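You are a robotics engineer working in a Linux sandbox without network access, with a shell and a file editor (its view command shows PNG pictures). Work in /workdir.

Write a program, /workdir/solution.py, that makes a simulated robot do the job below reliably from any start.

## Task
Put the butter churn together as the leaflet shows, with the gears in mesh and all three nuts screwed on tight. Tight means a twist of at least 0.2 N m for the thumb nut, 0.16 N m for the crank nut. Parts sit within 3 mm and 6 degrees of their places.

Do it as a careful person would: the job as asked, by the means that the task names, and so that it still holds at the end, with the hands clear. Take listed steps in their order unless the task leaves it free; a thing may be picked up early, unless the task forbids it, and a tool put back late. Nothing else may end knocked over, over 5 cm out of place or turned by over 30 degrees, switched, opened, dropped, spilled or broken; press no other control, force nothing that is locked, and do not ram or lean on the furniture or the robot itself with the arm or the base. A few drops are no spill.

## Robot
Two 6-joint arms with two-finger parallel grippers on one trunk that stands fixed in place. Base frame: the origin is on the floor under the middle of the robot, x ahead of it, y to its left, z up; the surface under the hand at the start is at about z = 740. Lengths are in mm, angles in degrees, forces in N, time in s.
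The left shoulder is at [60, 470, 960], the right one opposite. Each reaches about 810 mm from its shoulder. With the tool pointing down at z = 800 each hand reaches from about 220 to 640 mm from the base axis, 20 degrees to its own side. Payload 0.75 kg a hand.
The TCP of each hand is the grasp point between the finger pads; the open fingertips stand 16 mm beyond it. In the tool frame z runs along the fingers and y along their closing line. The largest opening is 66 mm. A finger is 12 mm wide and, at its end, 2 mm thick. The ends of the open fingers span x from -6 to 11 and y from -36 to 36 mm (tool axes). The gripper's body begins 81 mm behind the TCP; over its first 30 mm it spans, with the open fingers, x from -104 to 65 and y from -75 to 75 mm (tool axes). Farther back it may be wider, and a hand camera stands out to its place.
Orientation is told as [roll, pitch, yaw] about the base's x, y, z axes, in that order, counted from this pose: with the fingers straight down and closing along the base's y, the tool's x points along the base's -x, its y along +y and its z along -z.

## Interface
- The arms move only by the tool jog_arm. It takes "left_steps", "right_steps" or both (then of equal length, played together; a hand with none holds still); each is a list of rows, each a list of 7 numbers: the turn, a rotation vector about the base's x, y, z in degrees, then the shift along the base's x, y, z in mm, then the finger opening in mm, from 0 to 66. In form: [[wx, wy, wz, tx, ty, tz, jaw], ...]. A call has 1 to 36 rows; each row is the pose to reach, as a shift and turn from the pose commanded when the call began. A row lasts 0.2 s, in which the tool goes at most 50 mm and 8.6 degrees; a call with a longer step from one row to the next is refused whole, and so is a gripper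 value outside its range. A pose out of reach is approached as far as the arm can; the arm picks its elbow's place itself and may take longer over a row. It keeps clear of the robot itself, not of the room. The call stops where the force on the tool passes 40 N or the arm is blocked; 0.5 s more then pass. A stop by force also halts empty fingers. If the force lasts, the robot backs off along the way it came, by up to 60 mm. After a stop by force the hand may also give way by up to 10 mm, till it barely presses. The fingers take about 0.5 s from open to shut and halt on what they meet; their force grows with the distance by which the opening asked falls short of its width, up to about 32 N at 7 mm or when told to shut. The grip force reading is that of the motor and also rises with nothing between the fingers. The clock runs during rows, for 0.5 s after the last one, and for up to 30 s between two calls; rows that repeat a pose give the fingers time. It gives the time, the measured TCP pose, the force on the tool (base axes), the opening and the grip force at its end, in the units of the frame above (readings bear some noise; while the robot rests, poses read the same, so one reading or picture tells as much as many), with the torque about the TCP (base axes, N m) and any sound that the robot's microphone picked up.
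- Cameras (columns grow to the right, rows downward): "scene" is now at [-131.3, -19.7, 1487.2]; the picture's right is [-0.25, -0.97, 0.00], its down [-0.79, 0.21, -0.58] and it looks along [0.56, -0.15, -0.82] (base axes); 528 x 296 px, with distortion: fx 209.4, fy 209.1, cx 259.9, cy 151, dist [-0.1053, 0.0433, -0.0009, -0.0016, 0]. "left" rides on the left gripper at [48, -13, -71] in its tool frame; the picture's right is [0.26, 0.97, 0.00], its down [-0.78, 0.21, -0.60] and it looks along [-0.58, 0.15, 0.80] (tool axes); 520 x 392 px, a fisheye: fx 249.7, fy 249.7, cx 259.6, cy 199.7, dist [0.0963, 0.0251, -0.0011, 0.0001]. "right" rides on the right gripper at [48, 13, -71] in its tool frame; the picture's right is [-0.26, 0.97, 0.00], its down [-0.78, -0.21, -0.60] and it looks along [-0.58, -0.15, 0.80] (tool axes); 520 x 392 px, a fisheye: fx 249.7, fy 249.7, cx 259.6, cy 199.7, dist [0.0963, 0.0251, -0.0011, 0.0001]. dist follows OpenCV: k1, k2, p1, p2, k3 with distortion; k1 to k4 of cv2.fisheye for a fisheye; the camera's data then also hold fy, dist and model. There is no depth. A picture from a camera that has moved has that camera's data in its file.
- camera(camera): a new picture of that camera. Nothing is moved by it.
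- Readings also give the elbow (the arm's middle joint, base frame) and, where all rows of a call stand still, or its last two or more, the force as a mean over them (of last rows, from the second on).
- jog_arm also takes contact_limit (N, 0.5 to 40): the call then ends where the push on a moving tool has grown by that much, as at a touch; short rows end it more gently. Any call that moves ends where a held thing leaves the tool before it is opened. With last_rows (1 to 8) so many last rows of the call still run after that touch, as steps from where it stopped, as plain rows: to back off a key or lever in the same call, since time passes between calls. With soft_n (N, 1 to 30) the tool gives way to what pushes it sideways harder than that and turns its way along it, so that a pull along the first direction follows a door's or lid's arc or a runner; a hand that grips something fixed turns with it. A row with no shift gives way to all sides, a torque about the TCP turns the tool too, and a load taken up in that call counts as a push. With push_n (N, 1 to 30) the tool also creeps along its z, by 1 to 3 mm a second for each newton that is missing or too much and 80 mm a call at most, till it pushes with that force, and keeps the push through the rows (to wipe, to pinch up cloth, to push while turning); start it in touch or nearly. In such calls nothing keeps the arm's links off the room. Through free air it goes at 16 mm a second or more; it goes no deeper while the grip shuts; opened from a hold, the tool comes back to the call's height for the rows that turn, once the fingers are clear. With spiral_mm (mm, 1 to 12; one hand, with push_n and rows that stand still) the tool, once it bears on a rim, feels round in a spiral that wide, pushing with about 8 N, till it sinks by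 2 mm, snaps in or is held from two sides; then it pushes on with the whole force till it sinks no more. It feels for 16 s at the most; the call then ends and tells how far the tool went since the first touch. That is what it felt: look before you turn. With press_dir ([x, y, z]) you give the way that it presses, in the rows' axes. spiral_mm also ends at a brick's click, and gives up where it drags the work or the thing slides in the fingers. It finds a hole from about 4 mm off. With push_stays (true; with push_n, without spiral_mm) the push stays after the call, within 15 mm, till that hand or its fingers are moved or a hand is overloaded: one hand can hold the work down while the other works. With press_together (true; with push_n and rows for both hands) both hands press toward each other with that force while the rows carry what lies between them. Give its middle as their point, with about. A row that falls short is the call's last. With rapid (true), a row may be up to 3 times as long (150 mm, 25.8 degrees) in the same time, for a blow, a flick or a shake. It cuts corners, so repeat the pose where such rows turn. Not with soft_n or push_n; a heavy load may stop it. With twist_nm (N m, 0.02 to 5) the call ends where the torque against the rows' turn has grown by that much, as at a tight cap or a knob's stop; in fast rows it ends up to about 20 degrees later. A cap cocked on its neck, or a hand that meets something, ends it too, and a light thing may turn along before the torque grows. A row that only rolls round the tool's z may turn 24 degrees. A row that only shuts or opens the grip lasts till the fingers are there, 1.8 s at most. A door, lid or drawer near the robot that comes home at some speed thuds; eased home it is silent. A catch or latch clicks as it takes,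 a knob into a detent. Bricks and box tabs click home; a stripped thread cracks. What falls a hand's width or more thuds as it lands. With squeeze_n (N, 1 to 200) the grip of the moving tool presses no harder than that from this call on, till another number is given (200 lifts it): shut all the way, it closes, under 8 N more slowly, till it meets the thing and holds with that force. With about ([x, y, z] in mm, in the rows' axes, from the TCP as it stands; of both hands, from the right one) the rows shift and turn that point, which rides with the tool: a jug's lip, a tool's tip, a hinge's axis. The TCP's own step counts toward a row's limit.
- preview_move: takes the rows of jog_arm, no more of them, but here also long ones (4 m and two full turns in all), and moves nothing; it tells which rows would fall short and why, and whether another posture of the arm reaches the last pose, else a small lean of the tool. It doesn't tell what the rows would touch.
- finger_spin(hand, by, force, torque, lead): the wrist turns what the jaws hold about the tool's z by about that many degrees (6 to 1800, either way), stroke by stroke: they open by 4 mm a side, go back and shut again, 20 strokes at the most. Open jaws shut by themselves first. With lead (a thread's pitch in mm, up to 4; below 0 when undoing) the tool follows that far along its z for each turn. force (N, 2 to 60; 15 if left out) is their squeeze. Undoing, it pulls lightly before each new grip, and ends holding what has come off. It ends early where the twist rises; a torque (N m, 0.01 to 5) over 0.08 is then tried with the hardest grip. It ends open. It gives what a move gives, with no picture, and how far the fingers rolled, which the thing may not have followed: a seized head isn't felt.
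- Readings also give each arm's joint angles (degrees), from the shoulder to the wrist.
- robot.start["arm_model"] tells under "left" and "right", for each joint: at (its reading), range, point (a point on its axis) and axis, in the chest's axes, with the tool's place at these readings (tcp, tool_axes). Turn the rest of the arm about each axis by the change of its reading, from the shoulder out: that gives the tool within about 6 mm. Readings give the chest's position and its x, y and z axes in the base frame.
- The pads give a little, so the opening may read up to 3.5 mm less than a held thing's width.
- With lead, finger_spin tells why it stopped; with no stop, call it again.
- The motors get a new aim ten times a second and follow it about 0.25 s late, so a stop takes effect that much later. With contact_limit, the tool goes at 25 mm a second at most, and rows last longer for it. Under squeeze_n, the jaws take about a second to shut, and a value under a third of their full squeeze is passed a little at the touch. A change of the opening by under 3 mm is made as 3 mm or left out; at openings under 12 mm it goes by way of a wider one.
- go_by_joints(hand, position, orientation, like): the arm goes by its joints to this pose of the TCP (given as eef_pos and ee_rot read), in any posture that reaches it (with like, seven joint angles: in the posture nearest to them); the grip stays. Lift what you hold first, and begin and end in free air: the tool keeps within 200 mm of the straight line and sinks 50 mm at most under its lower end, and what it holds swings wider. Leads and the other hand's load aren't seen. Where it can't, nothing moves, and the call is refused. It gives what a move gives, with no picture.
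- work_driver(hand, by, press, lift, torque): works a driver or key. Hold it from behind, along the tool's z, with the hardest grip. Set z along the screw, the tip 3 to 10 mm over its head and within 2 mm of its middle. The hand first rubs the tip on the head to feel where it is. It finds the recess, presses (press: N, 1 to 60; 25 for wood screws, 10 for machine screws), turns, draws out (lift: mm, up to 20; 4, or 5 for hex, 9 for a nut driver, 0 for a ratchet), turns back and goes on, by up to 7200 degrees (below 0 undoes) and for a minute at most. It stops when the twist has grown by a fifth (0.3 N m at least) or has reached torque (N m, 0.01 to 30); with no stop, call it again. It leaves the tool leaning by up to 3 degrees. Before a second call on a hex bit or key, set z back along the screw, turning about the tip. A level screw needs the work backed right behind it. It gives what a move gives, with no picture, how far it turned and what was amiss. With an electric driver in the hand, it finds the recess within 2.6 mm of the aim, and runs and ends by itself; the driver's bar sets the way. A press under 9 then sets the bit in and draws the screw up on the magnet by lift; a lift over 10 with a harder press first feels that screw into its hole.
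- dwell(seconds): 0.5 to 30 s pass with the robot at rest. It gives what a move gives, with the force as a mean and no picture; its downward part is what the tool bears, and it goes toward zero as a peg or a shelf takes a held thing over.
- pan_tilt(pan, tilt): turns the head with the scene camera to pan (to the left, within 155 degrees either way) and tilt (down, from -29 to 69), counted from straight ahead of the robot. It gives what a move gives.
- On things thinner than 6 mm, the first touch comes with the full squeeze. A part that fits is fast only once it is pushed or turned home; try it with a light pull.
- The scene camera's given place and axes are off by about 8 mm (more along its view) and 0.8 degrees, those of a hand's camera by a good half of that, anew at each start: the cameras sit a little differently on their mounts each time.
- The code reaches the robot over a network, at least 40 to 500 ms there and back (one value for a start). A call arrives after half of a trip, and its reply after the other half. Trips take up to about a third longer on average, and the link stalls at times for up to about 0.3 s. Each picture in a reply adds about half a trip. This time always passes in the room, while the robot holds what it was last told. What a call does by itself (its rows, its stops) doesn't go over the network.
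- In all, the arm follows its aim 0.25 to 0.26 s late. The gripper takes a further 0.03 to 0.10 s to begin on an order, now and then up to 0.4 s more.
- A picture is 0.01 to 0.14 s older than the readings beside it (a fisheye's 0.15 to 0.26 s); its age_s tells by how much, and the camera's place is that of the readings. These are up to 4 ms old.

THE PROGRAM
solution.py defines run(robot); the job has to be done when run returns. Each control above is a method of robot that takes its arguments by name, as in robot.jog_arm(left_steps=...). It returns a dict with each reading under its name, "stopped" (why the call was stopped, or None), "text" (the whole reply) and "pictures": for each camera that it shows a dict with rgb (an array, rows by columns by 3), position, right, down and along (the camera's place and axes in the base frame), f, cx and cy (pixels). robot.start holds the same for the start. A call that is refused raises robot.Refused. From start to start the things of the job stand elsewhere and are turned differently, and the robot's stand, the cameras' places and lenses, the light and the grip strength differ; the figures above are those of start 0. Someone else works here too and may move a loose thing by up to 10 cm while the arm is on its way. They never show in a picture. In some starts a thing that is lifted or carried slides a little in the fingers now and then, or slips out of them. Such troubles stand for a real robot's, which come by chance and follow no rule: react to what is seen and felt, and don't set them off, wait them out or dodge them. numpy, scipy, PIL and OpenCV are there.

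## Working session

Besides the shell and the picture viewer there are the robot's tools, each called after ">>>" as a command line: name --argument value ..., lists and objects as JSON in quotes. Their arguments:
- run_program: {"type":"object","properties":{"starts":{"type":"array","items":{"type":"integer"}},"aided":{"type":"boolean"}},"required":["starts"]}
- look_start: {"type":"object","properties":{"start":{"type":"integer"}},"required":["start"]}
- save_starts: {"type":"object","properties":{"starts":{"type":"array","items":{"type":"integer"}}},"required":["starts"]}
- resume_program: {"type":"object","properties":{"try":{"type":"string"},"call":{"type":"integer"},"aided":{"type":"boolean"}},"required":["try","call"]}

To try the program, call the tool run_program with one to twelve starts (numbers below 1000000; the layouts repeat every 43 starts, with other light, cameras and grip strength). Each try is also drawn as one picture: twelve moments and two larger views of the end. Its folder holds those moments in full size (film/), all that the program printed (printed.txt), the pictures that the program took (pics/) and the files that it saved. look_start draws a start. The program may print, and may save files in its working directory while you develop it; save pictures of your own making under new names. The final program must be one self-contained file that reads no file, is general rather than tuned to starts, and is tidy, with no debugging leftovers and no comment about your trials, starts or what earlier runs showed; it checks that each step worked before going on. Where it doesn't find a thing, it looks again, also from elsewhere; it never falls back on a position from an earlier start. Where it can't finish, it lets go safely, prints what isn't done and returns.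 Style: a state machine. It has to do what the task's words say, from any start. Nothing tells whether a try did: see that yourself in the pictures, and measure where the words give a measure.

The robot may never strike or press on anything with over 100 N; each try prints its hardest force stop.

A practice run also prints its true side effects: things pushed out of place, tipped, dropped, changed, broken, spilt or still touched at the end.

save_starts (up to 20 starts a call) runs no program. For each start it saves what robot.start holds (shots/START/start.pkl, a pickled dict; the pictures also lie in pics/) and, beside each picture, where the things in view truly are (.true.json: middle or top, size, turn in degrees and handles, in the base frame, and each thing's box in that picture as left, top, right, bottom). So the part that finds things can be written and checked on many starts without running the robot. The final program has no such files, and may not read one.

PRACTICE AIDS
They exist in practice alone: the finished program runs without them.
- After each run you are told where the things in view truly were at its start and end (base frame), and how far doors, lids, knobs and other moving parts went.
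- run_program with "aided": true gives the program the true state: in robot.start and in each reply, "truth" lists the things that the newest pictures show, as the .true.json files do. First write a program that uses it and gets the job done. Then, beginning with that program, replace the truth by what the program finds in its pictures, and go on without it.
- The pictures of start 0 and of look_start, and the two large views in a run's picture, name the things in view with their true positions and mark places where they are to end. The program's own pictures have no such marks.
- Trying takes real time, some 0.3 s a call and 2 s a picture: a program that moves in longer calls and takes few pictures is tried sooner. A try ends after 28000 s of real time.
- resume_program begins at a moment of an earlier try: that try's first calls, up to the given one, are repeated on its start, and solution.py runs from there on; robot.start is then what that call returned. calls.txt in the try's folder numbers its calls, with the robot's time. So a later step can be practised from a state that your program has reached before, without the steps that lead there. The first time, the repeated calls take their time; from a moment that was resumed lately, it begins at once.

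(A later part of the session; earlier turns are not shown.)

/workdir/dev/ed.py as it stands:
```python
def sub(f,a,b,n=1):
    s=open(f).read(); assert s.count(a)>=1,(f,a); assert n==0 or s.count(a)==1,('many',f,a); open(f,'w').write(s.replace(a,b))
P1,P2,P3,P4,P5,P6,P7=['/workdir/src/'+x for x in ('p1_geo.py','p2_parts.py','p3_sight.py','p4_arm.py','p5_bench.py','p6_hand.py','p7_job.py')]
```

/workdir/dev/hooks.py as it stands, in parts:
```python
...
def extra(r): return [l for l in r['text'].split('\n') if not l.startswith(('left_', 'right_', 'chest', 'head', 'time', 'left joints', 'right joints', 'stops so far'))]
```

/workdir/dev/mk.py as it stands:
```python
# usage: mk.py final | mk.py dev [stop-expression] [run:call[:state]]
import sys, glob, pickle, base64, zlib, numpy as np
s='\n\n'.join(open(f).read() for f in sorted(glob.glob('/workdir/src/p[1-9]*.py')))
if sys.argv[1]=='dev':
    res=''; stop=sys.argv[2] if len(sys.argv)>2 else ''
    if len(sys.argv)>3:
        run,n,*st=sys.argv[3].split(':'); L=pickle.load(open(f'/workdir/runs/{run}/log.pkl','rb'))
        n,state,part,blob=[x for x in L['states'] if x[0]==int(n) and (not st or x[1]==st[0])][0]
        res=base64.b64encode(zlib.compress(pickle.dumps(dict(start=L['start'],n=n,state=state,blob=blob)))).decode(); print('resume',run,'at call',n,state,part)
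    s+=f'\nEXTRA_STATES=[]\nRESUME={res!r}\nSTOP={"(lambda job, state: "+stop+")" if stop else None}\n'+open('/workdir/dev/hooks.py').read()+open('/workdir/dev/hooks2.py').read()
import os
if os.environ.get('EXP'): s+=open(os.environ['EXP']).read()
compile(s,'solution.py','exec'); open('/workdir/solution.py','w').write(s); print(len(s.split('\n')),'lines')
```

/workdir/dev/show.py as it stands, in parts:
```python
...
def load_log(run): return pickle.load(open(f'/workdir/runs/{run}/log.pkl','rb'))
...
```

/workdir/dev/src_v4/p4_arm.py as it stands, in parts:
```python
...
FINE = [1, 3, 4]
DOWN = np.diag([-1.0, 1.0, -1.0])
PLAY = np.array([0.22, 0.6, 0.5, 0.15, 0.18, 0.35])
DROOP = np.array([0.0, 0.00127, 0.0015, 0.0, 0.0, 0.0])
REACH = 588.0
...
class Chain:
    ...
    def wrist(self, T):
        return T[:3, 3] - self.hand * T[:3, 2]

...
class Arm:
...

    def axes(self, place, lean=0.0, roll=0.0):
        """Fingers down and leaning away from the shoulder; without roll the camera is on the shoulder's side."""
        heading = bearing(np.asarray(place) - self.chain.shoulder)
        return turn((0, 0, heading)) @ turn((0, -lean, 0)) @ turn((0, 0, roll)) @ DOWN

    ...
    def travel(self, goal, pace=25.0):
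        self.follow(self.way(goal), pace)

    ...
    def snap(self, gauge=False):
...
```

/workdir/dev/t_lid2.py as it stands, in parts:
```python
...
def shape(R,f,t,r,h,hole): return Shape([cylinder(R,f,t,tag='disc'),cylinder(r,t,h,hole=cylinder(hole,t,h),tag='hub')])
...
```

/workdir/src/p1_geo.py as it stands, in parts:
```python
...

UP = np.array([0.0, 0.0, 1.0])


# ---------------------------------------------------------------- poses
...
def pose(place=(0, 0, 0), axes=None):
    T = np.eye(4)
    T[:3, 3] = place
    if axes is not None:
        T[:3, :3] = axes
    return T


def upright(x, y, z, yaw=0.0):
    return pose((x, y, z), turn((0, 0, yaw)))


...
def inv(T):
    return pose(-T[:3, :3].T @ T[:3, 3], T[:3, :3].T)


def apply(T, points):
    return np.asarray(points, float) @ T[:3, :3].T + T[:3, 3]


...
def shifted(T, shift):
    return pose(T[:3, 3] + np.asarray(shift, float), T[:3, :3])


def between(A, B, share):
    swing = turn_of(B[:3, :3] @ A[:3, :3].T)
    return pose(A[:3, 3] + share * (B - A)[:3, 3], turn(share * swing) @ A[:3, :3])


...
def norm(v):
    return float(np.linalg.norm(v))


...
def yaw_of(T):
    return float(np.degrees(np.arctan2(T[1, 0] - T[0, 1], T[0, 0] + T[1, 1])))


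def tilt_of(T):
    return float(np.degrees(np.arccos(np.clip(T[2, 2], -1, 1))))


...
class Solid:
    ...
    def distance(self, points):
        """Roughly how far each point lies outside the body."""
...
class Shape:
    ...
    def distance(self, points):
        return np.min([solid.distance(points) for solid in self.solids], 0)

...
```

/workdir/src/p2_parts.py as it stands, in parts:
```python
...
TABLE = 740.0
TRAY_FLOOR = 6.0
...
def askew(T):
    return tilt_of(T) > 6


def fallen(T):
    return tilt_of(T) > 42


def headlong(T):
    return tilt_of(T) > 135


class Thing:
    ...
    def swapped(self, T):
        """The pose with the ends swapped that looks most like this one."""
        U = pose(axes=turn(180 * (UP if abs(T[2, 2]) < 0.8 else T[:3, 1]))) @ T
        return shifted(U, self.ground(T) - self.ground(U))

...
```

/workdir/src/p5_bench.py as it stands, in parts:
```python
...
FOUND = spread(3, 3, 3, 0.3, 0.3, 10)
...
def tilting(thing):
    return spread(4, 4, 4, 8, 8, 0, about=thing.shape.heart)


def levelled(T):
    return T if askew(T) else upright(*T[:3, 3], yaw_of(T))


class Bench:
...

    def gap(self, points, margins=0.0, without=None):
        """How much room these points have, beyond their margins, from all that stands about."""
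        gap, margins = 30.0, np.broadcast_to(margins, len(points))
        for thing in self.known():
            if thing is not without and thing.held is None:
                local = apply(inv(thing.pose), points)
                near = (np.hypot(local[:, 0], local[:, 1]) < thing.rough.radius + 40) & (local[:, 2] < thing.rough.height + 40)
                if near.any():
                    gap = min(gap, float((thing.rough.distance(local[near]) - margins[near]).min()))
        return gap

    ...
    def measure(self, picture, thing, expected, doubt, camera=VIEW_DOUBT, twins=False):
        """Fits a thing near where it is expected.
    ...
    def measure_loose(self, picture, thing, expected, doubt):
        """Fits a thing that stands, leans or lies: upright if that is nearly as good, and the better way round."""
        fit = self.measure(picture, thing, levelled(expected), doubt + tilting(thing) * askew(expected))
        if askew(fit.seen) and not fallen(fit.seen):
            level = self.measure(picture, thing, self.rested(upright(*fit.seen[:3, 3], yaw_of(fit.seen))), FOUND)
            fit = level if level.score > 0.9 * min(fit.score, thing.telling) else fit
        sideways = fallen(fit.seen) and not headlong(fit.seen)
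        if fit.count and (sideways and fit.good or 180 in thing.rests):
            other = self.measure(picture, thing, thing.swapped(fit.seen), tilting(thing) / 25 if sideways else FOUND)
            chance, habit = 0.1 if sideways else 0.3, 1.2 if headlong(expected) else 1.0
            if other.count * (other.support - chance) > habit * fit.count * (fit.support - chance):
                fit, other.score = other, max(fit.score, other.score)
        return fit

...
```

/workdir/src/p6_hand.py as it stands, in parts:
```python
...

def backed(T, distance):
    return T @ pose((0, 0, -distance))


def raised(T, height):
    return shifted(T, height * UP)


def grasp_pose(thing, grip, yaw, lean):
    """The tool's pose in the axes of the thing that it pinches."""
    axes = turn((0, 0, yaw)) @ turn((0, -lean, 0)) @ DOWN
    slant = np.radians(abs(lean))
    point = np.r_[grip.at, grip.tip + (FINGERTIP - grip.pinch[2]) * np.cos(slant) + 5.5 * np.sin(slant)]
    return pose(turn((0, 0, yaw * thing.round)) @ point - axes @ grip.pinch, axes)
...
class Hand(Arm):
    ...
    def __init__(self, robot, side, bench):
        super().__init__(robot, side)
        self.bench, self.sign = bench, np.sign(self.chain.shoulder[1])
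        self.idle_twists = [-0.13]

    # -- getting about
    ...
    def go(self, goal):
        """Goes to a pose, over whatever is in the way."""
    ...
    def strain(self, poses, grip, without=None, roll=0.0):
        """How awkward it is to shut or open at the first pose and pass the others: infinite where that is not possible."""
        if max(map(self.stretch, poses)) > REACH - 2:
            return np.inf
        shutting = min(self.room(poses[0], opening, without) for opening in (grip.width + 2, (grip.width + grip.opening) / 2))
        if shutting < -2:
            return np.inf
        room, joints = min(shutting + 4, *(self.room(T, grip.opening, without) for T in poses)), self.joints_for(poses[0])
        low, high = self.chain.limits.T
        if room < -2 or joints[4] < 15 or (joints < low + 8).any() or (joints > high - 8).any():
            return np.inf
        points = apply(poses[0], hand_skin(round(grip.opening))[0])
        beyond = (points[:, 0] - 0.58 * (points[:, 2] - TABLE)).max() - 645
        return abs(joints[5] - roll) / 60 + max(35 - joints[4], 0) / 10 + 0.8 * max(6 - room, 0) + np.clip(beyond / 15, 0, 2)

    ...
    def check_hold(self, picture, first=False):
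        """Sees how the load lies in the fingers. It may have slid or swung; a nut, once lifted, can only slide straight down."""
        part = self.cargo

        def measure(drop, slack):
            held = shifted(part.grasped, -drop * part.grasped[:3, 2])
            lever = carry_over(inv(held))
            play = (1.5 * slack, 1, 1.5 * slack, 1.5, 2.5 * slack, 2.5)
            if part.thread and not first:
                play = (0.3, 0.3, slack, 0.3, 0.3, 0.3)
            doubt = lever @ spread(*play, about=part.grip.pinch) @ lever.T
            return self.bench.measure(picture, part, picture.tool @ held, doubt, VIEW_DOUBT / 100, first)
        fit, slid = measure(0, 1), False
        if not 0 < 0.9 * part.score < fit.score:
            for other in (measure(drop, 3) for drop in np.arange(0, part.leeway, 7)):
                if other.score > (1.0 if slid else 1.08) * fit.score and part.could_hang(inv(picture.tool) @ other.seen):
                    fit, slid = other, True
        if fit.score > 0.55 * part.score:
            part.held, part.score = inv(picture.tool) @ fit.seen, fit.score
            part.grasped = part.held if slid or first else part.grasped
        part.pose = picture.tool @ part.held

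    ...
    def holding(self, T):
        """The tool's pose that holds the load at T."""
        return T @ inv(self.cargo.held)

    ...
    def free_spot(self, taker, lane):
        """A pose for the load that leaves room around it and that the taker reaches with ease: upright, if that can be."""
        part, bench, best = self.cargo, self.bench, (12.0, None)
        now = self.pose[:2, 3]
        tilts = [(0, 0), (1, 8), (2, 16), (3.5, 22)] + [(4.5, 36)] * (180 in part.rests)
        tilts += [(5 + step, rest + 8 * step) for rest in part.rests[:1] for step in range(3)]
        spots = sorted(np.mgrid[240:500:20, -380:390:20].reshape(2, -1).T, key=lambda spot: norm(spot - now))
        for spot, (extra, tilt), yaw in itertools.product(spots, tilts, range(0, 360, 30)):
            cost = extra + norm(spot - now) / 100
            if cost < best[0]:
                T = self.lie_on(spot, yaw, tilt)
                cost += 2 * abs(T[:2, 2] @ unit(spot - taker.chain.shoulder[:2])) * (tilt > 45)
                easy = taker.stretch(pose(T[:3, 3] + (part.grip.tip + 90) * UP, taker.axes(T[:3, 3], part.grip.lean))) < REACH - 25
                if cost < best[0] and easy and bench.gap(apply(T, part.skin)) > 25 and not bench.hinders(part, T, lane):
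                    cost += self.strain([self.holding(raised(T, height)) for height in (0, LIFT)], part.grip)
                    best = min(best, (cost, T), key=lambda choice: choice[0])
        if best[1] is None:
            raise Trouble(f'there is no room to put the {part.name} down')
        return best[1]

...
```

>>> resume_program --try "036_start59" --call 524 --aided true

```text
start 59: the program ran to its end; ended at 1096 s after 51 calls; force stops 0; side effects: none; picture: runs/038_start59/film.png
truly, at the start (base frame, mm): churn frame middle [522.0, -18.0, 814.0], turned -91.0 degrees; churn jar middle [591.0, 151.0, 796.0], turned -90.0 degrees; churn paddle middle [566.0, 420.0, 817.0], turned 134.0 degrees; churn lid middle [589.0, 284.0, 759.0], turned -90.0 degrees; churn bridge middle [578.0, -230.0, 768.0], turned -90.0 degrees; small gear middle [538.0, -162.0, 754.0], turned -90.0 degrees; large gear middle [456.0, -178.0, 760.0], turned -90.0 degrees; crank middle [433.0, -308.0, 763.0], turned -90.0 degrees; thumb nut middle [593.0, -358.0, 753.0], turned -90.0 degrees; thumb nut middle [528.0, -358.0, 753.0], turned -90.0 degrees; crank nut middle [498.0, -280.0, 755.0], turned -90.0 degrees; enamel tray middle [518.0, -260.0, 747.0], turned -90.0 degrees; enamel tray middle [589.0, 270.0, 750.0], turned -90.0 degrees; butter churn leaflet middle [748.0, -10.0, 873.0], turned -90.0 degrees
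truly, at the end (base frame, mm): churn frame middle [291.0, -46.0, 814.0], turned -96.0 degrees; churn jar middle [291.0, -48.0, 802.0], turned -118.0 degrees; churn paddle middle [291.0, -47.0, 829.0], turned 73.0 degrees; churn lid middle [291.0, -48.0, 859.0], turned -137.0 degrees; churn bridge middle [281.0, -45.0, 895.0], turned -96.0 degrees; small gear middle [493.0, -111.0, 748.0], turned 17.0 degrees; large gear middle [456.0, -178.0, 760.0], turned -90.0 degrees; crank middle [433.0, -308.0, 763.0], turned -90.0 degrees; thumb nut middle [319.0, 15.0, 888.0], turned -115.0 degrees; thumb nut middle [305.0, -112.0, 888.0], turned -163.0 degrees; crank nut middle [498.0, -280.0, 755.0], turned -90.0 degrees; enamel tray middle [518.0, -260.0, 747.0], turned -90.0 degrees; butter churn leaflet middle [748.0, -10.0, 873.0], turned -90.0 degrees; enamel tray middle [589.0, 270.0, 750.0], turned -90.0 degrees; coffee jug middle [627.0, 650.0, 975.0], turned 0.0 degrees
truly, parts that move: radio tuning knob turns from 0 (shut) to 270 (open) degrees: 0 at the start, 0 to 0 on the way, 0 at the end; radio volume knob turns from 0 (shut) to 270 (open) degrees: 0 at the start, 0 to 0 on the way, 0 at the end
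pick: the small gear is not where it was
pick: the small gear is not where it was
pick: the right hand cannot reach [478. -86. 789.]
pick: the small gear is not where it was
pick: the small gear is not where it was calls 575 cpu 16 MB 121
```

```bash
cd /workdir/runs; cut -c1-190 038_start59/out.txt | grep -v "slide\|see \(large\|crank\|frame\|bridge\|paddle\)"; cd ../dev; rm -f ../pics/m.png; python3 show.py 038_start59 4 320 527-560
```

```text
== 524 aim small gear t=1001.5 real=0
== 527 find small gear t=1005.6 real=3
  529 see small gear 0.00/0/0.00 BAD by [-0. -0.  0.  0.  0.  0.] err [-202.7   64.4    0. ] -17.0 tilt 180
529 discover small gear -
  531 see small gear 0.00/0/0.00 BAD by [ 0. -0. -0.  0.  0.  0.] err [-202.7   64.4   -0. ] -17.0 tilt 180
531 discover small gear [ 497 -112  740] err [ 3.7 -1.   0. ] -10.2 tilt 180
== 531 pick small gear t=1013.6 real=10
  grasp right small gear at [ 497. -112.  740.] cost 2.5 lean 0 tip 11.3 open 36 world 0 j [  3.  70. -47.] room 3.8 stretch 567
  533 see small gear 0.43/479/0.00 BAD by [-0.3  3.2  2.1  0.   0.   7.9] err [3.1 2.2 2.1] -2.3 tilt 180
  533 see small gear 0.52/488/1.13 by [ 1.  -1.4  1.4 -0.  -0.  -1.7] err [ 2.4  0.5 17.5] -26.5 tilt 180
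pick: the small gear is not where it was
== 533 recover small gear t=1018.9 real=14
== 535 aim small gear t=1023.1 real=15
== 540 find small gear t=1029.6 real=19
  542 see small gear 0.85/333/1.34 by [  1.   -1.   -3.9  -3.1 -16.6   1.1] err [ 1.8 -0.7 21.4] 20.6 tilt 180
  542 see small gear 0.85/441/1.39 by [ 2.1  0.4 -0.7  0.  -0.2  0. ] err [6.1 1.4 6.4] -1.7 tilt 180
== 542 pick small gear t=1033.2 real=21
  grasp right small gear at [ 499. -110.  746.] cost 2.7 lean 0 tip 11.3 open 36 world 17 j [ -4.  40. -41.] room 6.1 stretch 505
  544 see small gear 0.44/499/0.00 BAD by [ 0.1  2.9  1.8  7.7 -0.7  4. ] err [4.9 4.  8.4] 3.5 tilt 180
  544 see small gear 0.37/432/0.00 BAD by [-2.8 -1.7  1.  -0.1 -0.  -3.6] err [2.8 1.5 1. ] -0.2 tilt 180
  544 see small gear 0.46/480/1.05 by [ 2.3 -1.4  2.8 -0.1  0.1  1. ] err [ 1.9  0.4 19.1] -29.4 tilt 180
pick: the small gear is not where it was
== 544 recover small gear t=1038.8 real=26
== 546 aim small gear t=1043.2 real=27
== 549 find small gear t=1047.1 real=29
  551 see small gear 0.79/401/1.36 by [-0.1 -0.7 -3.5  2.5  0.   1.8] err [ 1.4 -1.1 22.3] -40.5 tilt 180
  551 see small gear 0.76/466/1.45 by [ 1.9  0.7 -1.2 -0.  -0.1 -0.2] err [5.5 2.3 7.3] 0.0 tilt 180
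== 551 pick small gear t=1050.7 real=32
  grasp right small gear at [ 494. -112.  762.] cost 18.7 lean 144 tip -1.0499999999999998 open 36 world 31 j [-28.  77. -39.] room 1.5 stretch 572
  553 see small gear 0.76/364/1.52 by [-0.7  2.3  1.8 14.1 -3.6 -2.2] err [ 1.8  1.6 21.1] -33.4 tilt 180
  553 see small gear 0.75/418/1.54 by [ 2.1 -0.7 -0.9 -0.2  0.  -0.2] err [7.5 1.5 6.9] -0.1 tilt 180
pick: the right hand cannot reach [478. -86. 789.]
== 553 recover small gear t=1056.3 real=35
== 555 aim small gear t=1061.5 real=37
== 559 find small gear t=1067.1 real=40
  561 see small gear 0.79/346/1.37 by [ 0.1 -3.  -3.  -8.3  2.4  1.8] err [ 1.4 -1.3 24.2] 13.6 tilt 180
  561 see small gear 0.85/391/1.50 by [ 1.9  0.3 -0.2  0.1 -0.1  0.1] err [ 5.7  0.7 10.1] -0.2 tilt 180
== 561 pick small gear t=1070.7 real=42
  grasp right small gear at [ 499. -110.  750.] cost 0.8 lean 0 tip 11.3 open 36 world 19 j [-7. 38.  6.] room 5.1 stretch 499
  563 see small gear 0.45/483/1.04 by [-1.6  2.5 -4.1  1.3  0.7  0.2] err [4.8 3.2 5.8] 0.3 tilt 180
  563 see small gear 0.49/420/1.14 by [-1.2 -0.3  6.5  0.1 -0.1 -0.6] err [3.7 2.5 6.5] -0.3 tilt 180
  563 see small gear 0.65/451/1.38 by [ 3.7 -0.7  2.2  0.  -0.   0.2] err [ 0.4  0.8 21.1] -39.5 tilt 180
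pick: the small gear is not where it was
== 563 recover small gear t=1074.1 real=44
== 565 aim small gear t=1078.5 real=46
== 571 find small gear t=1086.2 real=50
  573 see small gear 0.76/403/1.13 by [  0.2  -2.5  -4.1  -5.  -16.9  -0. ] err [ 0.9 -1.7 25.2] 32.6 tilt 180
  573 see small gear 0.82/358/1.28 by [ 1.8  0.5 -0.3  0.  -0.1 -0.3] err [ 4.7  0.8 10.6] -0.8 tilt 180
== 573 pick small gear t=1089.7 real=52
  grasp right small gear at [ 494. -113.  765.] cost 19.9 lean 148 tip -1.0499999999999998 open 36 world 27 j [32. 70. 39.] room 0.4 stretch 559
  575 see small gear 0.58/346/1.31 by [-1.   0.  -0.  -4.5 11.7  1.2] err [ 1.7 -1.4 25.5] 32.3 tilt 180
  575 see small gear 0.67/330/1.49 by [ 0.5  1.2 -3.2  0.1 -0.  -0.2] err [2.4 2.1 6.9] -0.7 tilt 180
pick: the small gear is not where it was
== 575 recover small gear t=1095.6 real=56
```

View /workdir/pics/m.png

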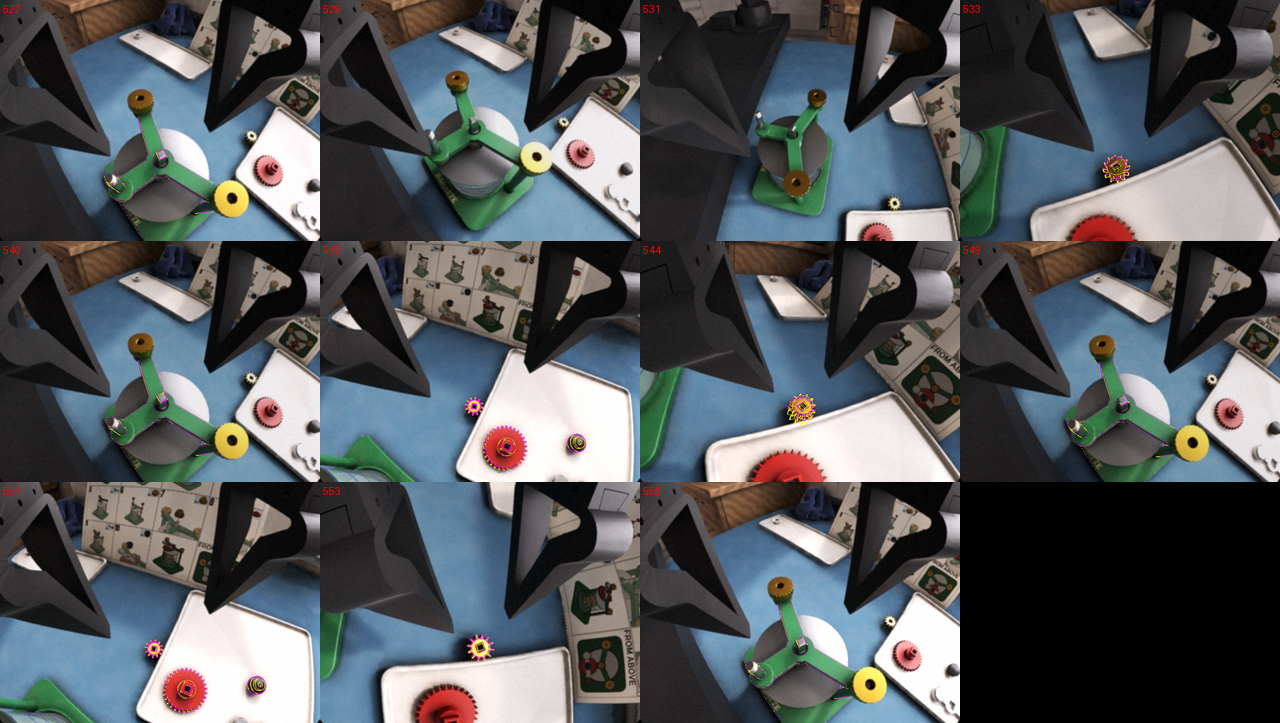

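```bash
cd /workdir/dev; grep -n "askew\|rested(\|levelled(\|headlong(" ../src/*.py | cut -c1-220
```

```text
../src/p2_parts.py:158:def askew(T):
../src/p2_parts.py:166:def headlong(T):
../src/p3_sight.py:71:        askew = np.linalg.norm(after - before, axis=-1)[:, 2:-2] / 1.6
../src/p3_sight.py:74:        strength = ((top >= left) & (top > right) & (top > 2.5)) * top ** 3 / (top ** 2 + 2 * askew ** 2 + 1e-6)
../src/p5_bench.py:25:def levelled(T):
../src/p5_bench.py:26:    return T if askew(T) else upright(*T[:3, 3], yaw_of(T))
../src/p5_bench.py:47:    def rested(self, T):
../src/p5_bench.py:48:        """The pose stood upright on the table or on a tray, unless it lies askew or on top of something else."""
../src/p5_bench.py:49:        if askew(T) or T[2, 3] > TABLE + 25:
../src/p5_bench.py:50:            return levelled(T)
../src/p5_bench.py:150:        fit = self.measure(picture, thing, levelled(expected), doubt + tilting(thing) * askew(expected))
../src/p5_bench.py:151:        if askew(fit.seen) and not fallen(fit.seen):
../src/p5_bench.py:152:            level = self.measure(picture, thing, self.rested(upright(*fit.seen[:3, 3], yaw_of(fit.seen))), FOUND)
../src/p5_bench.py:154:        sideways = fallen(fit.seen) and not headlong(fit.seen)
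../src/p5_bench.py:157:            chance, habit = 0.1 if sideways else 0.3, 1.2 if headlong(expected) else 1.0
../src/p5_bench.py:210:                 if fit.good and askew(fit.seen) and not fallen(fit.seen)]
../src/p5_bench.py:257:        thing.pose, thing.sure = upright(*T[:2, 3], TABLE, yaw_of(T)) if thing in self.trays else self.rested(T), True
../src/p6_hand.py:133:            if headlong(thing.pose):
../src/p6_hand.py:223:        return pose(self.bench.rested(upright(*spot, TABLE))[:3, 3] - (*points[:, :2].mean(0) * (tilt > 45), points[:, 2].min()), axes)
../src/p6_hand.py:257:            part.pose = self.bench.rested(upright(*part.pose[:3, 3], yaw_of(part.pose)))
```

```bash
cd /workdir/dev; cat > e.py <<'EOF'
from ed import *
sub(P1,"UP = np.array([0.0, 0.0, 1.0])\n","UP = np.array([0.0, 0.0, 1.0])\nDOWN = np.diag([-1.0, 1.0, -1.0])\n")
sub(P4,"DOWN = np.diag([-1.0, 1.0, -1.0])\n","")
sub(P6,'''def backed(T, distance):
    return T @ pose((0, 0, -distance))


def raised(T, height):
    return shifted(T, height * UP)


''','')
sub(P1,'''def between(A, B, share):''','''def raised(T, height):
    return shifted(T, height * UP)


def backed(T, distance):
    return T @ pose((0, 0, -distance))


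def between(A, B, share):''')
sub(P2,"return tilt_of(T) > 6\n","return 6 < tilt_of(T) <= 160\n")
sub(P2,"return tilt_of(T) > 135\n","return tilt_of(T) > 160\n")
sub(P5,'''    return T if askew(T) else upright(*T[:3, 3], yaw_of(T))
''','''    """The pose stood straight on its foot or on its head, unless it is askew."""
    over = pose(axes=DOWN if headlong(T) else None)
    return T if askew(T) else upright(*T[:3, 3], yaw_of(T @ over)) @ over
''')
s=open(P5).read(); a=s.index('    def rested(self, T):'); b=s.index('    def gap(self')
s=s[:a]+'''    def floor(self, place):
        """The height of the table at a place, or of the tray there."""
        hollows = [tray.shape.solids[0].hole.distance(apply(inv(tray.pose), [(*place, TABLE)])) for tray in self.trays if tray.sure]
        return TABLE + TRAY_FLOOR * any(depth < 0 for depth in hollows)

    def rested(self, thing, T):
        """The pose stood straight on that floor, unless it is askew or on top of something else."""
        foot = T[2, 3] - thing.shape.height * headlong(T)
        return raised(levelled(T), 0 if askew(T) or foot > TABLE + 25 else self.floor(T[:2, 3]) - foot)

'''+s[b:]
open(P5,'w').write(s)
sub(P5,"self.rested(upright(*fit.seen[:3, 3], yaw_of(fit.seen)))","self.rested(thing, upright(*fit.seen[:3, 3], yaw_of(fit.seen)))")
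sub(P5,"else self.rested(T), True","else self.rested(thing, T), True")
sub(P5,"sideways = fallen(fit.seen) and not headlong(fit.seen)","sideways = fallen(fit.seen) and askew(fit.seen)")
sub(P5,"other = self.measure(picture, thing, thing.swapped(fit.seen), tilting(thing) / 25 if sideways else FOUND)","swapped = self.rested(thing, thing.swapped(fit.seen))\n            other = self.measure(picture, thing, swapped, tilting(thing) / 25 if sideways else FOUND)")
sub(P6,"return pose(self.bench.rested(upright(*spot, TABLE))[:3, 3] - (*points[:, :2].mean(0) * (tilt > 45), points[:, 2].min()), axes)","return pose((*(spot - points[:, :2].mean(0) * (tilt > 45)), self.bench.floor(spot) - points[:, 2].min()), axes)")
sub(P6,"self.bench.rested(upright(*part.pose[:3, 3], yaw_of(part.pose)))","self.bench.rested(part, upright(*part.pose[:3, 3], yaw_of(part.pose)))")
EOF
python3 e.py; python3 mk.py dev "job.setbacks[job.part]>=6 or job.bench.named['small gear'].done" 036_start59:524:aim
```

```text
resume 036_start59 at call 524 aim small gear
2306 lines
```

>>> resume_program --try "036_start59" --call 524 --aided true

```text
start 59: the program ran to its end; ended at 1117 s after 40 calls; force stops 0; side effects: churn pinion is still touched; picture: runs/039_start59/film.png
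truly, at the start (base frame, mm): churn frame middle [522.0, -18.0, 814.0], turned -91.0 degrees; churn jar middle [591.0, 151.0, 796.0], turned -90.0 degrees; churn paddle middle [566.0, 420.0, 817.0], turned 134.0 degrees; churn lid middle [589.0, 284.0, 759.0], turned -90.0 degrees; churn bridge middle [578.0, -230.0, 768.0], turned -90.0 degrees; small gear middle [538.0, -162.0, 754.0], turned -90.0 degrees; large gear middle [456.0, -178.0, 760.0], turned -90.0 degrees; crank middle [433.0, -308.0, 763.0], turned -90.0 degrees; thumb nut middle [593.0, -358.0, 753.0], turned -90.0 degrees; thumb nut middle [528.0, -358.0, 753.0], turned -90.0 degrees; crank nut middle [498.0, -280.0, 755.0], turned -90.0 degrees; enamel tray middle [518.0, -260.0, 747.0], turned -90.0 degrees; enamel tray middle [589.0, 270.0, 750.0], turned -90.0 degrees; butter churn leaflet middle [748.0, -10.0, 873.0], turned -90.0 degrees
truly, at the end (base frame, mm): churn frame middle [291.0, -46.0, 814.0], turned -96.0 degrees; churn jar middle [291.0, -48.0, 802.0], turned -118.0 degrees; churn paddle middle [291.0, -47.0, 829.0], turned 73.0 degrees; churn lid middle [291.0, -48.0, 859.0], turned -137.0 degrees; churn bridge middle [281.0, -45.0, 895.0], turned -96.0 degrees; small gear middle [256.0, -240.0, 818.0], turned 51.0 degrees; large gear middle [456.0, -178.0, 760.0], turned -90.0 degrees; crank middle [433.0, -308.0, 763.0], turned -90.0 degrees; thumb nut middle [319.0, 15.0, 888.0], turned -115.0 degrees; thumb nut middle [305.0, -112.0, 888.0], turned -163.0 degrees; crank nut middle [498.0, -280.0, 755.0], turned -90.0 degrees; enamel tray middle [518.0, -260.0, 747.0], turned -90.0 degrees; coffee jug middle [627.0, 650.0, 975.0], turned 0.0 degrees; enamel tray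 middle [589.0, 270.0, 750.0], turned -90.0 degrees
pick: the small gear is not where it was
set_aside: the right arm was stopped: out of reach
set_aside: the right arm was stopped: out of reach
set_aside: the right arm was stopped: out of reach calls 564 cpu 53 MB 119
```

```bash
cd /workdir/runs; cut -c1-170 039_start59/out.txt | grep -v "slide\|see \(large\|crank\|frame\|bridge\|paddle\)" | head -90
```

```text
== 524 aim small gear t=1001.5 real=0
== 527 find small gear t=1005.6 real=3
  529 see small gear 0.00/0/0.00 BAD by [-0. -0.  0.  0.  0.  0.] err [-202.7   64.4    0. ] -17.0 tilt 180
529 discover small gear -
  531 see small gear 0.00/0/0.00 BAD by [ 0. -0.  0.  0.  0.  0.] err [-202.7   64.4    0. ] -17.0 tilt 180
531 discover small gear [ 497 -112  740] err [ 3.6 -1.1  0. ] -12.1 tilt 180
== 531 pick small gear t=1013.5 real=9
  grasp right small gear at [ 497. -112.  740.] cost 2.6 lean 0 tip 11.3 open 36 world 0 j [  3.  70. -47.] room 3.7 stretch 567
  533 see small gear 0.33/482/0.00 BAD by [-1.   2.1  0.5  0.1  0.  10.3] err [2.4 0.9 0.5] -1.8 tilt 180
  533 see small gear 0.57/488/1.20 by [ 0.1 -0.2 -0.8 -0.1  0.  -1.2] err [ 2.3  0.7 17.6] 19.2 tilt 180
pick: the small gear is not where it was
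== 533 recover small gear t=1018.7 real=13
== 535 aim small gear t=1022.9 real=14
== 540 find small gear t=1029.5 real=17
  542 see small gear 0.54/479/1.15 by [ 0.4 -1.4 -2.5 -0.  -0.1 -2.4] err [ 2.3 -0.8 20.1] -40.8 tilt 180
  542 see small gear 0.53/495/1.11 by [ 0.4  0.3  1.7  0.1 -0.1 -7.6] err [ 2.6 -0.4  1.7] -5.7 tilt 180
== 542 pick small gear t=1033.0 real=20
  grasp right small gear at [ 495. -112.  757.] cost 17.1 lean 148 tip -1.0499999999999998 open 36 world 32 j [ 43.  47. -93.] room 5.0 stretch 509
  544 see small gear 0.46/438/0.82 by [ 0.1  1.8  0.4 -0.1 -0.   3.4] err [ 1.6  0.8 16.4] 37.3 tilt 180
  544 see small gear 0.35/415/0.00 BAD by [ 0.5  1.5  5.   0.1 -0.1  0.3] err [1.6 2.4 5. ] -1.3 tilt 180
  546 see small gear 0.41/436/0.84 by [-0.3  1.   0.1 -0.  -0.  -0. ] err [ 1.6  1.9 16.2] -8.1 tilt 180
  546 see small gear 0.38/411/0.00 BAD by [ 0.2  0.5  8.   0.1 -0.2  0.2] err [1.7 2.5 8. ] -1.3 tilt 180
  551 clasp small gear 25.7 (17.9) force 24.5
  553 see small gear* 0.59/367/1.47 by [-0.1  0.4 -0.6  1.6 -0.3 59.1] err [ 1.2  1.9 16.8] -10.9 tilt 179
  553 see small gear* 0.59/367/1.46 by [-0.1  0.2 -0.8  2.6  0.2 58.6] err [ 1.3  1.7 17. ] -25.6 tilt 179
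  553 see small gear* 0.59/367/1.46 by [-0.   0.1  6.1  2.8  0.2 58.6] err [ 1.3  1.6 17.1] -25.5 tilt 179
  553 see small gear* 0.57/366/1.44 by [-0.   0.1 13.   3.   0.2 58.5] err [ 1.3  1.5 17.2] -24.6 tilt 179
  553 see small gear* 0.59/367/1.46 by [ 0.   0.  20.   3.   0.2 58.5] err [ 1.3  1.5 17.3] -23.9 tilt 179
  553 see small gear* 0.34/431/0.52 by [-0.5  3.7 -6.9  7.8 -0.6 -2.7] err [ 1.1  5.4 51.1] -2.6 tilt 179
== 553 put_on small gear t=1051.3 real=31
  seat None held [  -4.6    0.1  -12.1 -147.4  -62.5   45.7]
== 553 set_aside small gear t=1051.3 real=31
  spot (254.0,-234.3,754.5 yaw -90.0 tilt 106.0) tool lean 39 joints [ 73.  31. 122. -40.  56. -31.] 17s
set_aside: the right arm was stopped: out of reach
== 556 recover small gear t=1079.8 real=62
== 558 put_on small gear t=1083.3 real=64
  seat None held [  -4.6    0.1  -12.1 -147.4  -62.5   45.7]
== 558 set_aside small gear t=1083.3 real=64
  spot (254.0,-234.3,754.5 yaw -90.0 tilt 106.0) tool lean 39 joints [ 73.  31. 122. -40.  56. -31.] 13s
set_aside: the right arm was stopped: out of reach
== 560 recover small gear t=1098.4 real=84
== 562 put_on small gear t=1101.8 real=86
  seat None held [  -4.6    0.1  -12.1 -147.4  -62.5   45.7]
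== 562 set_aside small gear t=1101.8 real=86
  spot (254.0,-234.3,754.5 yaw -90.0 tilt 106.0) tool lean 39 joints [ 73.  31. 122. -40.  56. -31.] 13s
set_aside: the right arm was stopped: out of reach
== 564 give_up small gear t=1117.0 real=105
```

```bash
cd /workdir/dev; python3 - <<'EOF'
from t_lie import *
L=load_log('039_start59')
for e in L['log']:
    if e['n'] in (555,556,560): print(e['n'],e['name'],len(e['kw'].get('right_steps',[])),extra(e['rep']),e['rep']['right_eef_pos'],e['rep']['right_ee_rot'],e['rep']['right_joint angles'])
print(L['start']['arm_model']['right']['range'])
import glob,re
for f in sorted(glob.glob('/workdir/runs/03*/out.txt')):
    for l in open(f):
        if 'spot (' in l or 'out of reach' in l: print(f[14:26],l.strip()[:130])
EOF
```

```text
555 jog_arm 24 [] [239.9, -235.3, 913.8] [3.5, 37.2, 137.7] [73.1, 7.4, 0.0, 118.9, -32.1, 77.5, -49.6]
556 jog_arm 14 ["right hand out of reach, approached as far as the arm can: row 8 (row 8: the arm would meet the robot's body; short by 3.0 mm and 0.0 degrees)"] [239.5, -236.6, 826.3] [3.5, 37.6, 137.3] [73.2, 19.7, 0.0, 122.9, -35.4, 64.4, -39.6]
560 jog_arm 5 ["right hand out of reach, approached as far as the arm can: row 2 (row 2: the arm would meet the robot's body; short by 12.0 mm and 0.0 degrees)"] [240.2, -235.7, 824.7] [2.8, 38.0, 136.7] [73.3, 20.1, 0.0, 122.8, -35.9, 64.2, -38.6]
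[[-175.0, 175.0], [-104.0, 70.0], [0.0, 0.0], [2.0, 178.0], [-175.0, 175.0], [-105.0, 126.0], [-175.0, 175.0]]
033_start2/o spot (476.2,-293.6,759.7 yaw -30.0 tilt 90.0) tool lean 14 joints [ 27.  36.  96. -16.  50. 101.] 20s
033_start2/o spot (460.0,-280.0,748.0 yaw 30.0 tilt 8.0) tool lean 50 joints [ 42.  34. 123. -96.  44. 149.] 15s
034_start19/ spot (480.0,-300.0,746.0 yaw 30.0 tilt 0.0) tool lean 7 joints [ 19.  33. 102.   7.  38. -10.] 0s
034_start47/ spot (360.0,-220.0,740.0 yaw 30.0 tilt 0.0) tool lean 6 joints [ 39.  26. 116.  -0.  34.  12.] 5s
034_start48/ spot (480.0,-300.0,741.0 yaw -60.0 tilt 0.0) tool lean 20 joints [21. 51. 70.  2. 78. -1.] 0s
034_start51/ spot (440.0,40.0,732.6 yaw 0.0 tilt 0.0) tool lean 14 joints [50. 50. 69. -4. 46. 11.] 5s
034_start51/ spot (440.0,40.0,732.6 yaw 0.0 tilt 0.0) tool lean 12 joints [49. 51. 67. -1. 48. -1.] 5s
034_start51/ spot (440.0,40.0,732.6 yaw 0.0 tilt 0.0) tool lean 11 joints [49. 52. 66. -1. 49. -1.] 4s
034_start52/ spot (460.0,40.0,732.6 yaw -30.0 tilt 0.0) tool lean 9 joints [48. 56. 58. -3. 57.  9.] 8s
034_start52/ spot (460.0,40.0,732.6 yaw -30.0 tilt 0.0) tool lean 9 joints [48. 56. 57. -1. 58.  2.] 6s
034_start52/ spot (460.0,40.0,732.6 yaw -30.0 tilt 0.0) tool lean 9 joints [48. 56. 58. -2. 57.  2.] 5s
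034_start54/ spot (440.0,20.0,732.6 yaw -30.0 tilt 0.0) tool lean 10 joints [50. 56. 58. -0. 55. -2.] 6s
034_start54/ spot (440.0,20.0,732.6 yaw -30.0 tilt 0.0) tool lean 10 joints [51. 56. 58. -1. 55.  2.] 4s
034_start54/ spot (440.0,20.0,732.6 yaw -30.0 tilt 0.0) tool lean 11 joints [50. 55. 60. -1. 53.  2.] 4s
035_start2/o spot (476.2,-273.6,759.7 yaw -30.0 tilt 90.0) tool lean 14 joints [ 29.  37.  94. -15.  52. 102.] 18s
035_start2/o spot (460.0,-280.0,747.9 yaw -60.0 tilt 8.0) tool lean 44 joints [ 38.  53.  73. -29.  88. 142.] 15s
035_start46/ spot (280.0,-240.0,735.0 yaw 0.0 tilt 0.0) tool lean 25 joints [ 42.  36. 107.   8.  62.  11.] 8s
035_start47/ spot (360.0,-220.0,740.0 yaw 30.0 tilt 0.0) tool lean 9 joints [ 39.  26. 119.  -1.  29.  14.] 9s
035_start58/ spot (340.0,-240.0,735.0 yaw 30.0 tilt 0.0) tool lean 26 joints [37. 41. 93.  6. 71. -0.] 10s
035_start58/ spot (280.0,-260.0,735.0 yaw 30.0 tilt 0.0) tool lean 6 joints [ 41.  22. 127.   8.  35.  20.] 3s
036_start45/ spot (475.6,-274.0,759.3 yaw -30.0 tilt 90.0) tool lean 11 joints [ 27.  37.  95. -11.  49.  89.] 10s
036_start45/ spot (460.0,-260.0,747.9 yaw 30.0 tilt 8.0) tool lean 50 joints [  38.   32.  129. -125.   38.  159.] 8s
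036_start60/ spot (480.0,-300.0,746.0 yaw 30.0 tilt 0.0) tool lean 7 joints [ 20.  33. 102.   6.  39.  -6.] 0s
036_start61/ spot (440.0,-120.0,741.0 yaw 30.0 tilt 0.0) tool lean 1 joints [43. 47. 76. -1. 56. -5.] 11s
036_start62/ spot (460.0,-300.0,746.0 yaw 30.0 tilt 0.0) tool lean 7 joints [ 20.  30. 107.   5.  37.  -6.] 1s
036_start87/ spot (480.0,-280.0,746.0 yaw 30.0 tilt 0.0) tool lean 9 joints [ 24.  34. 102.  -2.  39.  -1.] 0s
039_start59/ spot (254.0,-234.3,754.5 yaw -90.0 tilt 106.0) tool lean 39 joints [ 73.  31. 122. -40.  56. -31.] 17s
039_start59/ set_aside: the right arm was stopped: out of reach
039_start59/ spot (254.0,-234.3,754.5 yaw -90.0 tilt 106.0) tool lean 39 joints [ 73.  31. 122. -40.  56. -31.] 13s
039_start59/ set_aside: the right arm was stopped: out of reach
039_start59/ spot (254.0,-234.3,754.5 yaw -90.0 tilt 106.0) tool lean 39 joints [ 73.  31. 122. -40.  56. -31.] 13s
039_start59/ set_aside: the right arm was stopped: out of reach
```

```bash
cd /workdir/dev; python3 - <<'EOF'
from t_lie import *
import glob
W=[]
for d in sorted(glob.glob('/workdir/runs/03[3-9]*')):
    try: L=load_log(os.path.basename(d))
    except Exception: continue
    for e in L['log']:
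        r=e['rep']
        if e['name']!='jog_arm': continue
        for s in ('left','right'):
            if s+'_steps' in e['kw']:
                R=Rotation.from_euler('xyz',r[s+'_ee_rot'],degrees=True).as_matrix()@DOWN
                w=np.array(r[s+'_eef_pos'])-200*R[:,2]; bad='would meet' in r['text']
                W.append((*w,bad,s=='left',r[s+'_joint angles'][3]))
                if bad: print(os.path.basename(d),e['n'],s,w.round(),r[s+'_eef_pos'],r[s+'_joint angles'],extra(r)[0][60:140])
W=np.array(W); G=W[W[:,3]==0]
for y0 in range(0,500,50):
    S=G[(abs(G[:,1])>=y0)&(abs(G[:,1])<y0+50)]
    for z0,z1 in ((800,1020),(1020,1400)):
        Q=S[(S[:,2]>z0)&(S[:,2]<=z1)]
        if len(Q): print(y0,z0,len(Q),Q[Q[:,0].argmin()].round(),end=' | ')
    print()
EOF
```

```text
039_start59 556 right [ 158. -145.  984.] [239.5, -236.6, 826.3] [73.2, 19.7, 0.0, 122.9, -35.4, 64.4, -39.6] ow 8 (row 8: the arm would meet the robot's body; short by 3.0 mm and 0.0 degree
039_start59 560 right [ 157. -144.  982.] [240.2, -235.7, 824.7] [73.3, 20.1, 0.0, 122.8, -35.9, 64.2, -38.6] ow 2 (row 2: the arm would meet the robot's body; short by 12.0 mm and 0.0 degre
039_start59 564 right [ 158. -144.  983.] [240.8, -235.3, 825.5] [73.2, 20.0, 0.0, 122.8, -35.8, 64.2, -39.1] ow 2 (row 2: the arm would meet the robot's body; short by 12.0 mm and 0.0 degre
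0 800 109 [192.  27. 999.   0.   1.  91.] | 0 1020 6668 [ 166.   35. 1042.    0.    1.   94.] | 
50 800 220 [197.  86. 999.   0.   1. 106.] | 50 1020 913 [ 174.   61. 1042.    0.    1.  100.] | 
100 800 708 [ 158. -144.  995.    0.    0.  122.] | 100 1020 2640 [ 159. -145. 1073.    0.    0.  119.] | 
150 800 436 [ 199.  168. 1000.    0.    1.  124.] | 150 1020 322 [ 184.  166. 1114.    0.    1.  118.] | 
200 800 463 [ 222. -202.  996.    0.    0.  129.] | 200 1020 356 [ 175. -246. 1117.    0.    0.  133.] | 
250 800 419 [ 254. -282.  922.    0.    0.  138.] | 250 1020 175 [ 176. -255. 1114.    0.    0.  134.] | 
300 800 500 [ 293. -332.  998.    0.    0.  138.] | 300 1020 240 [ 241. -300. 1060.    0.    0.  139.] | 
350 800 198 [ 431. -392.  985.    0.    0.  114.] | 350 1020 566 [ 209.  395. 1181.    0.    1.  137.] | 
400 800 154 [ 269. -436.  956.    0.    0.  150.] | 400 1020 196 [ 208. -401. 1184.    0.    0.  137.] | 
450 800 29 [ 603. -456. 1014.    0.    0.   63.] | 450 1020 146 [ 312. -454. 1123.    0.    0.  132.] | 
```

```bash
cd /workdir/dev; cat > e.py <<'EOF'
from ed import *
sub(P6,'''        if max(map(self.stretch, poses)) > REACH - 2:
            return np.inf
''','''        if max(map(self.stretch, poses)) > REACH - 2 or any(map(self.meets_trunk, poses)):
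            return np.inf
''')
sub(P4,'''    def axes(self, place''','''    def meets_trunk(self, goal):
        x, _, z = self.chain.wrist(goal)
        return x + 0.5 * max(z - 990, 0) < 175

    def axes(self, place''')
sub(P6,"        self.idle_twists = [-0.13]\n","        self.idle_twists, self.bad_spots = [-0.13], []\n")
sub(P6,'''            cost = extra + norm(spot - now) / 100
''','''            cost = extra + norm(spot - now) / 100 + 3 * sum(norm(spot - bad) < 60 for bad in self.bad_spots)
''')
sub(P6,'''        part = self.cargo
        self.go(self.holding(raised(T, 25)))
        self.check_hold(self.snap())
        self.travel(self.holding(raised(T, 6)), 10)
''','''        part = self.cargo
        self.bad_spots.append(T[:2, 3])
        self.go(self.holding(raised(T, 25)))
        self.check_hold(self.snap())
        self.travel(self.holding(raised(T, 6)), 10)
        self.bad_spots.pop()
''')
EOF
python3 e.py; python3 mk.py dev "job.setbacks[job.part]>=6 or job.bench.named['small gear'].done" 039_start59:553:put_on
```

```text
resume 039_start59 at call 553 put_on small gear
2312 lines
```

>>> resume_program --try "039_start59" --call 553 --aided true

```text
start 59: the program ran to its end; ended at 1234 s after 71 calls; force stops 0; side effects: none; picture: runs/040_start59/film.png
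truly, at the start (base frame, mm): churn frame middle [522.0, -18.0, 814.0], turned -91.0 degrees; churn jar middle [591.0, 151.0, 796.0], turned -90.0 degrees; churn paddle middle [566.0, 420.0, 817.0], turned 134.0 degrees; churn lid middle [589.0, 284.0, 759.0], turned -90.0 degrees; churn bridge middle [578.0, -230.0, 768.0], turned -90.0 degrees; small gear middle [538.0, -162.0, 754.0], turned -90.0 degrees; large gear middle [456.0, -178.0, 760.0], turned -90.0 degrees; crank middle [433.0, -308.0, 763.0], turned -90.0 degrees; thumb nut middle [593.0, -358.0, 753.0], turned -90.0 degrees; thumb nut middle [528.0, -358.0, 753.0], turned -90.0 degrees; crank nut middle [498.0, -280.0, 755.0], turned -90.0 degrees; enamel tray middle [518.0, -260.0, 747.0], turned -90.0 degrees; enamel tray middle [589.0, 270.0, 750.0], turned -90.0 degrees; butter churn leaflet middle [748.0, -10.0, 873.0], turned -90.0 degrees
truly, at the end (base frame, mm): churn frame middle [291.0, -46.0, 814.0], turned -96.0 degrees; churn jar middle [291.0, -48.0, 802.0], turned -118.0 degrees; churn paddle middle [291.0, -47.0, 829.0], turned 73.0 degrees; churn lid middle [291.0, -48.0, 859.0], turned -137.0 degrees; churn bridge middle [281.0, -45.0, 895.0], turned -96.0 degrees; small gear middle [322.0, -220.0, 752.0], turned 157.0 degrees; large gear middle [456.0, -178.0, 760.0], turned -90.0 degrees; crank middle [433.0, -308.0, 763.0], turned -90.0 degrees; thumb nut middle [319.0, 15.0, 888.0], turned -115.0 degrees; thumb nut middle [305.0, -112.0, 888.0], turned -163.0 degrees; crank nut middle [498.0, -280.0, 755.0], turned -90.0 degrees; enamel tray middle [518.0, -260.0, 747.0], turned -90.0 degrees; enamel tray middle [589.0, 270.0, 750.0], turned -90.0 degrees; coffee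 jug middle [627.0, 650.0, 975.0], turned 0.0 degrees
set_aside: the small gear slipped out of the right hand
pick: the small gear slipped out of the right hand
pick: the right arm was stopped: out of reach calls 624 cpu 44 MB 127
```

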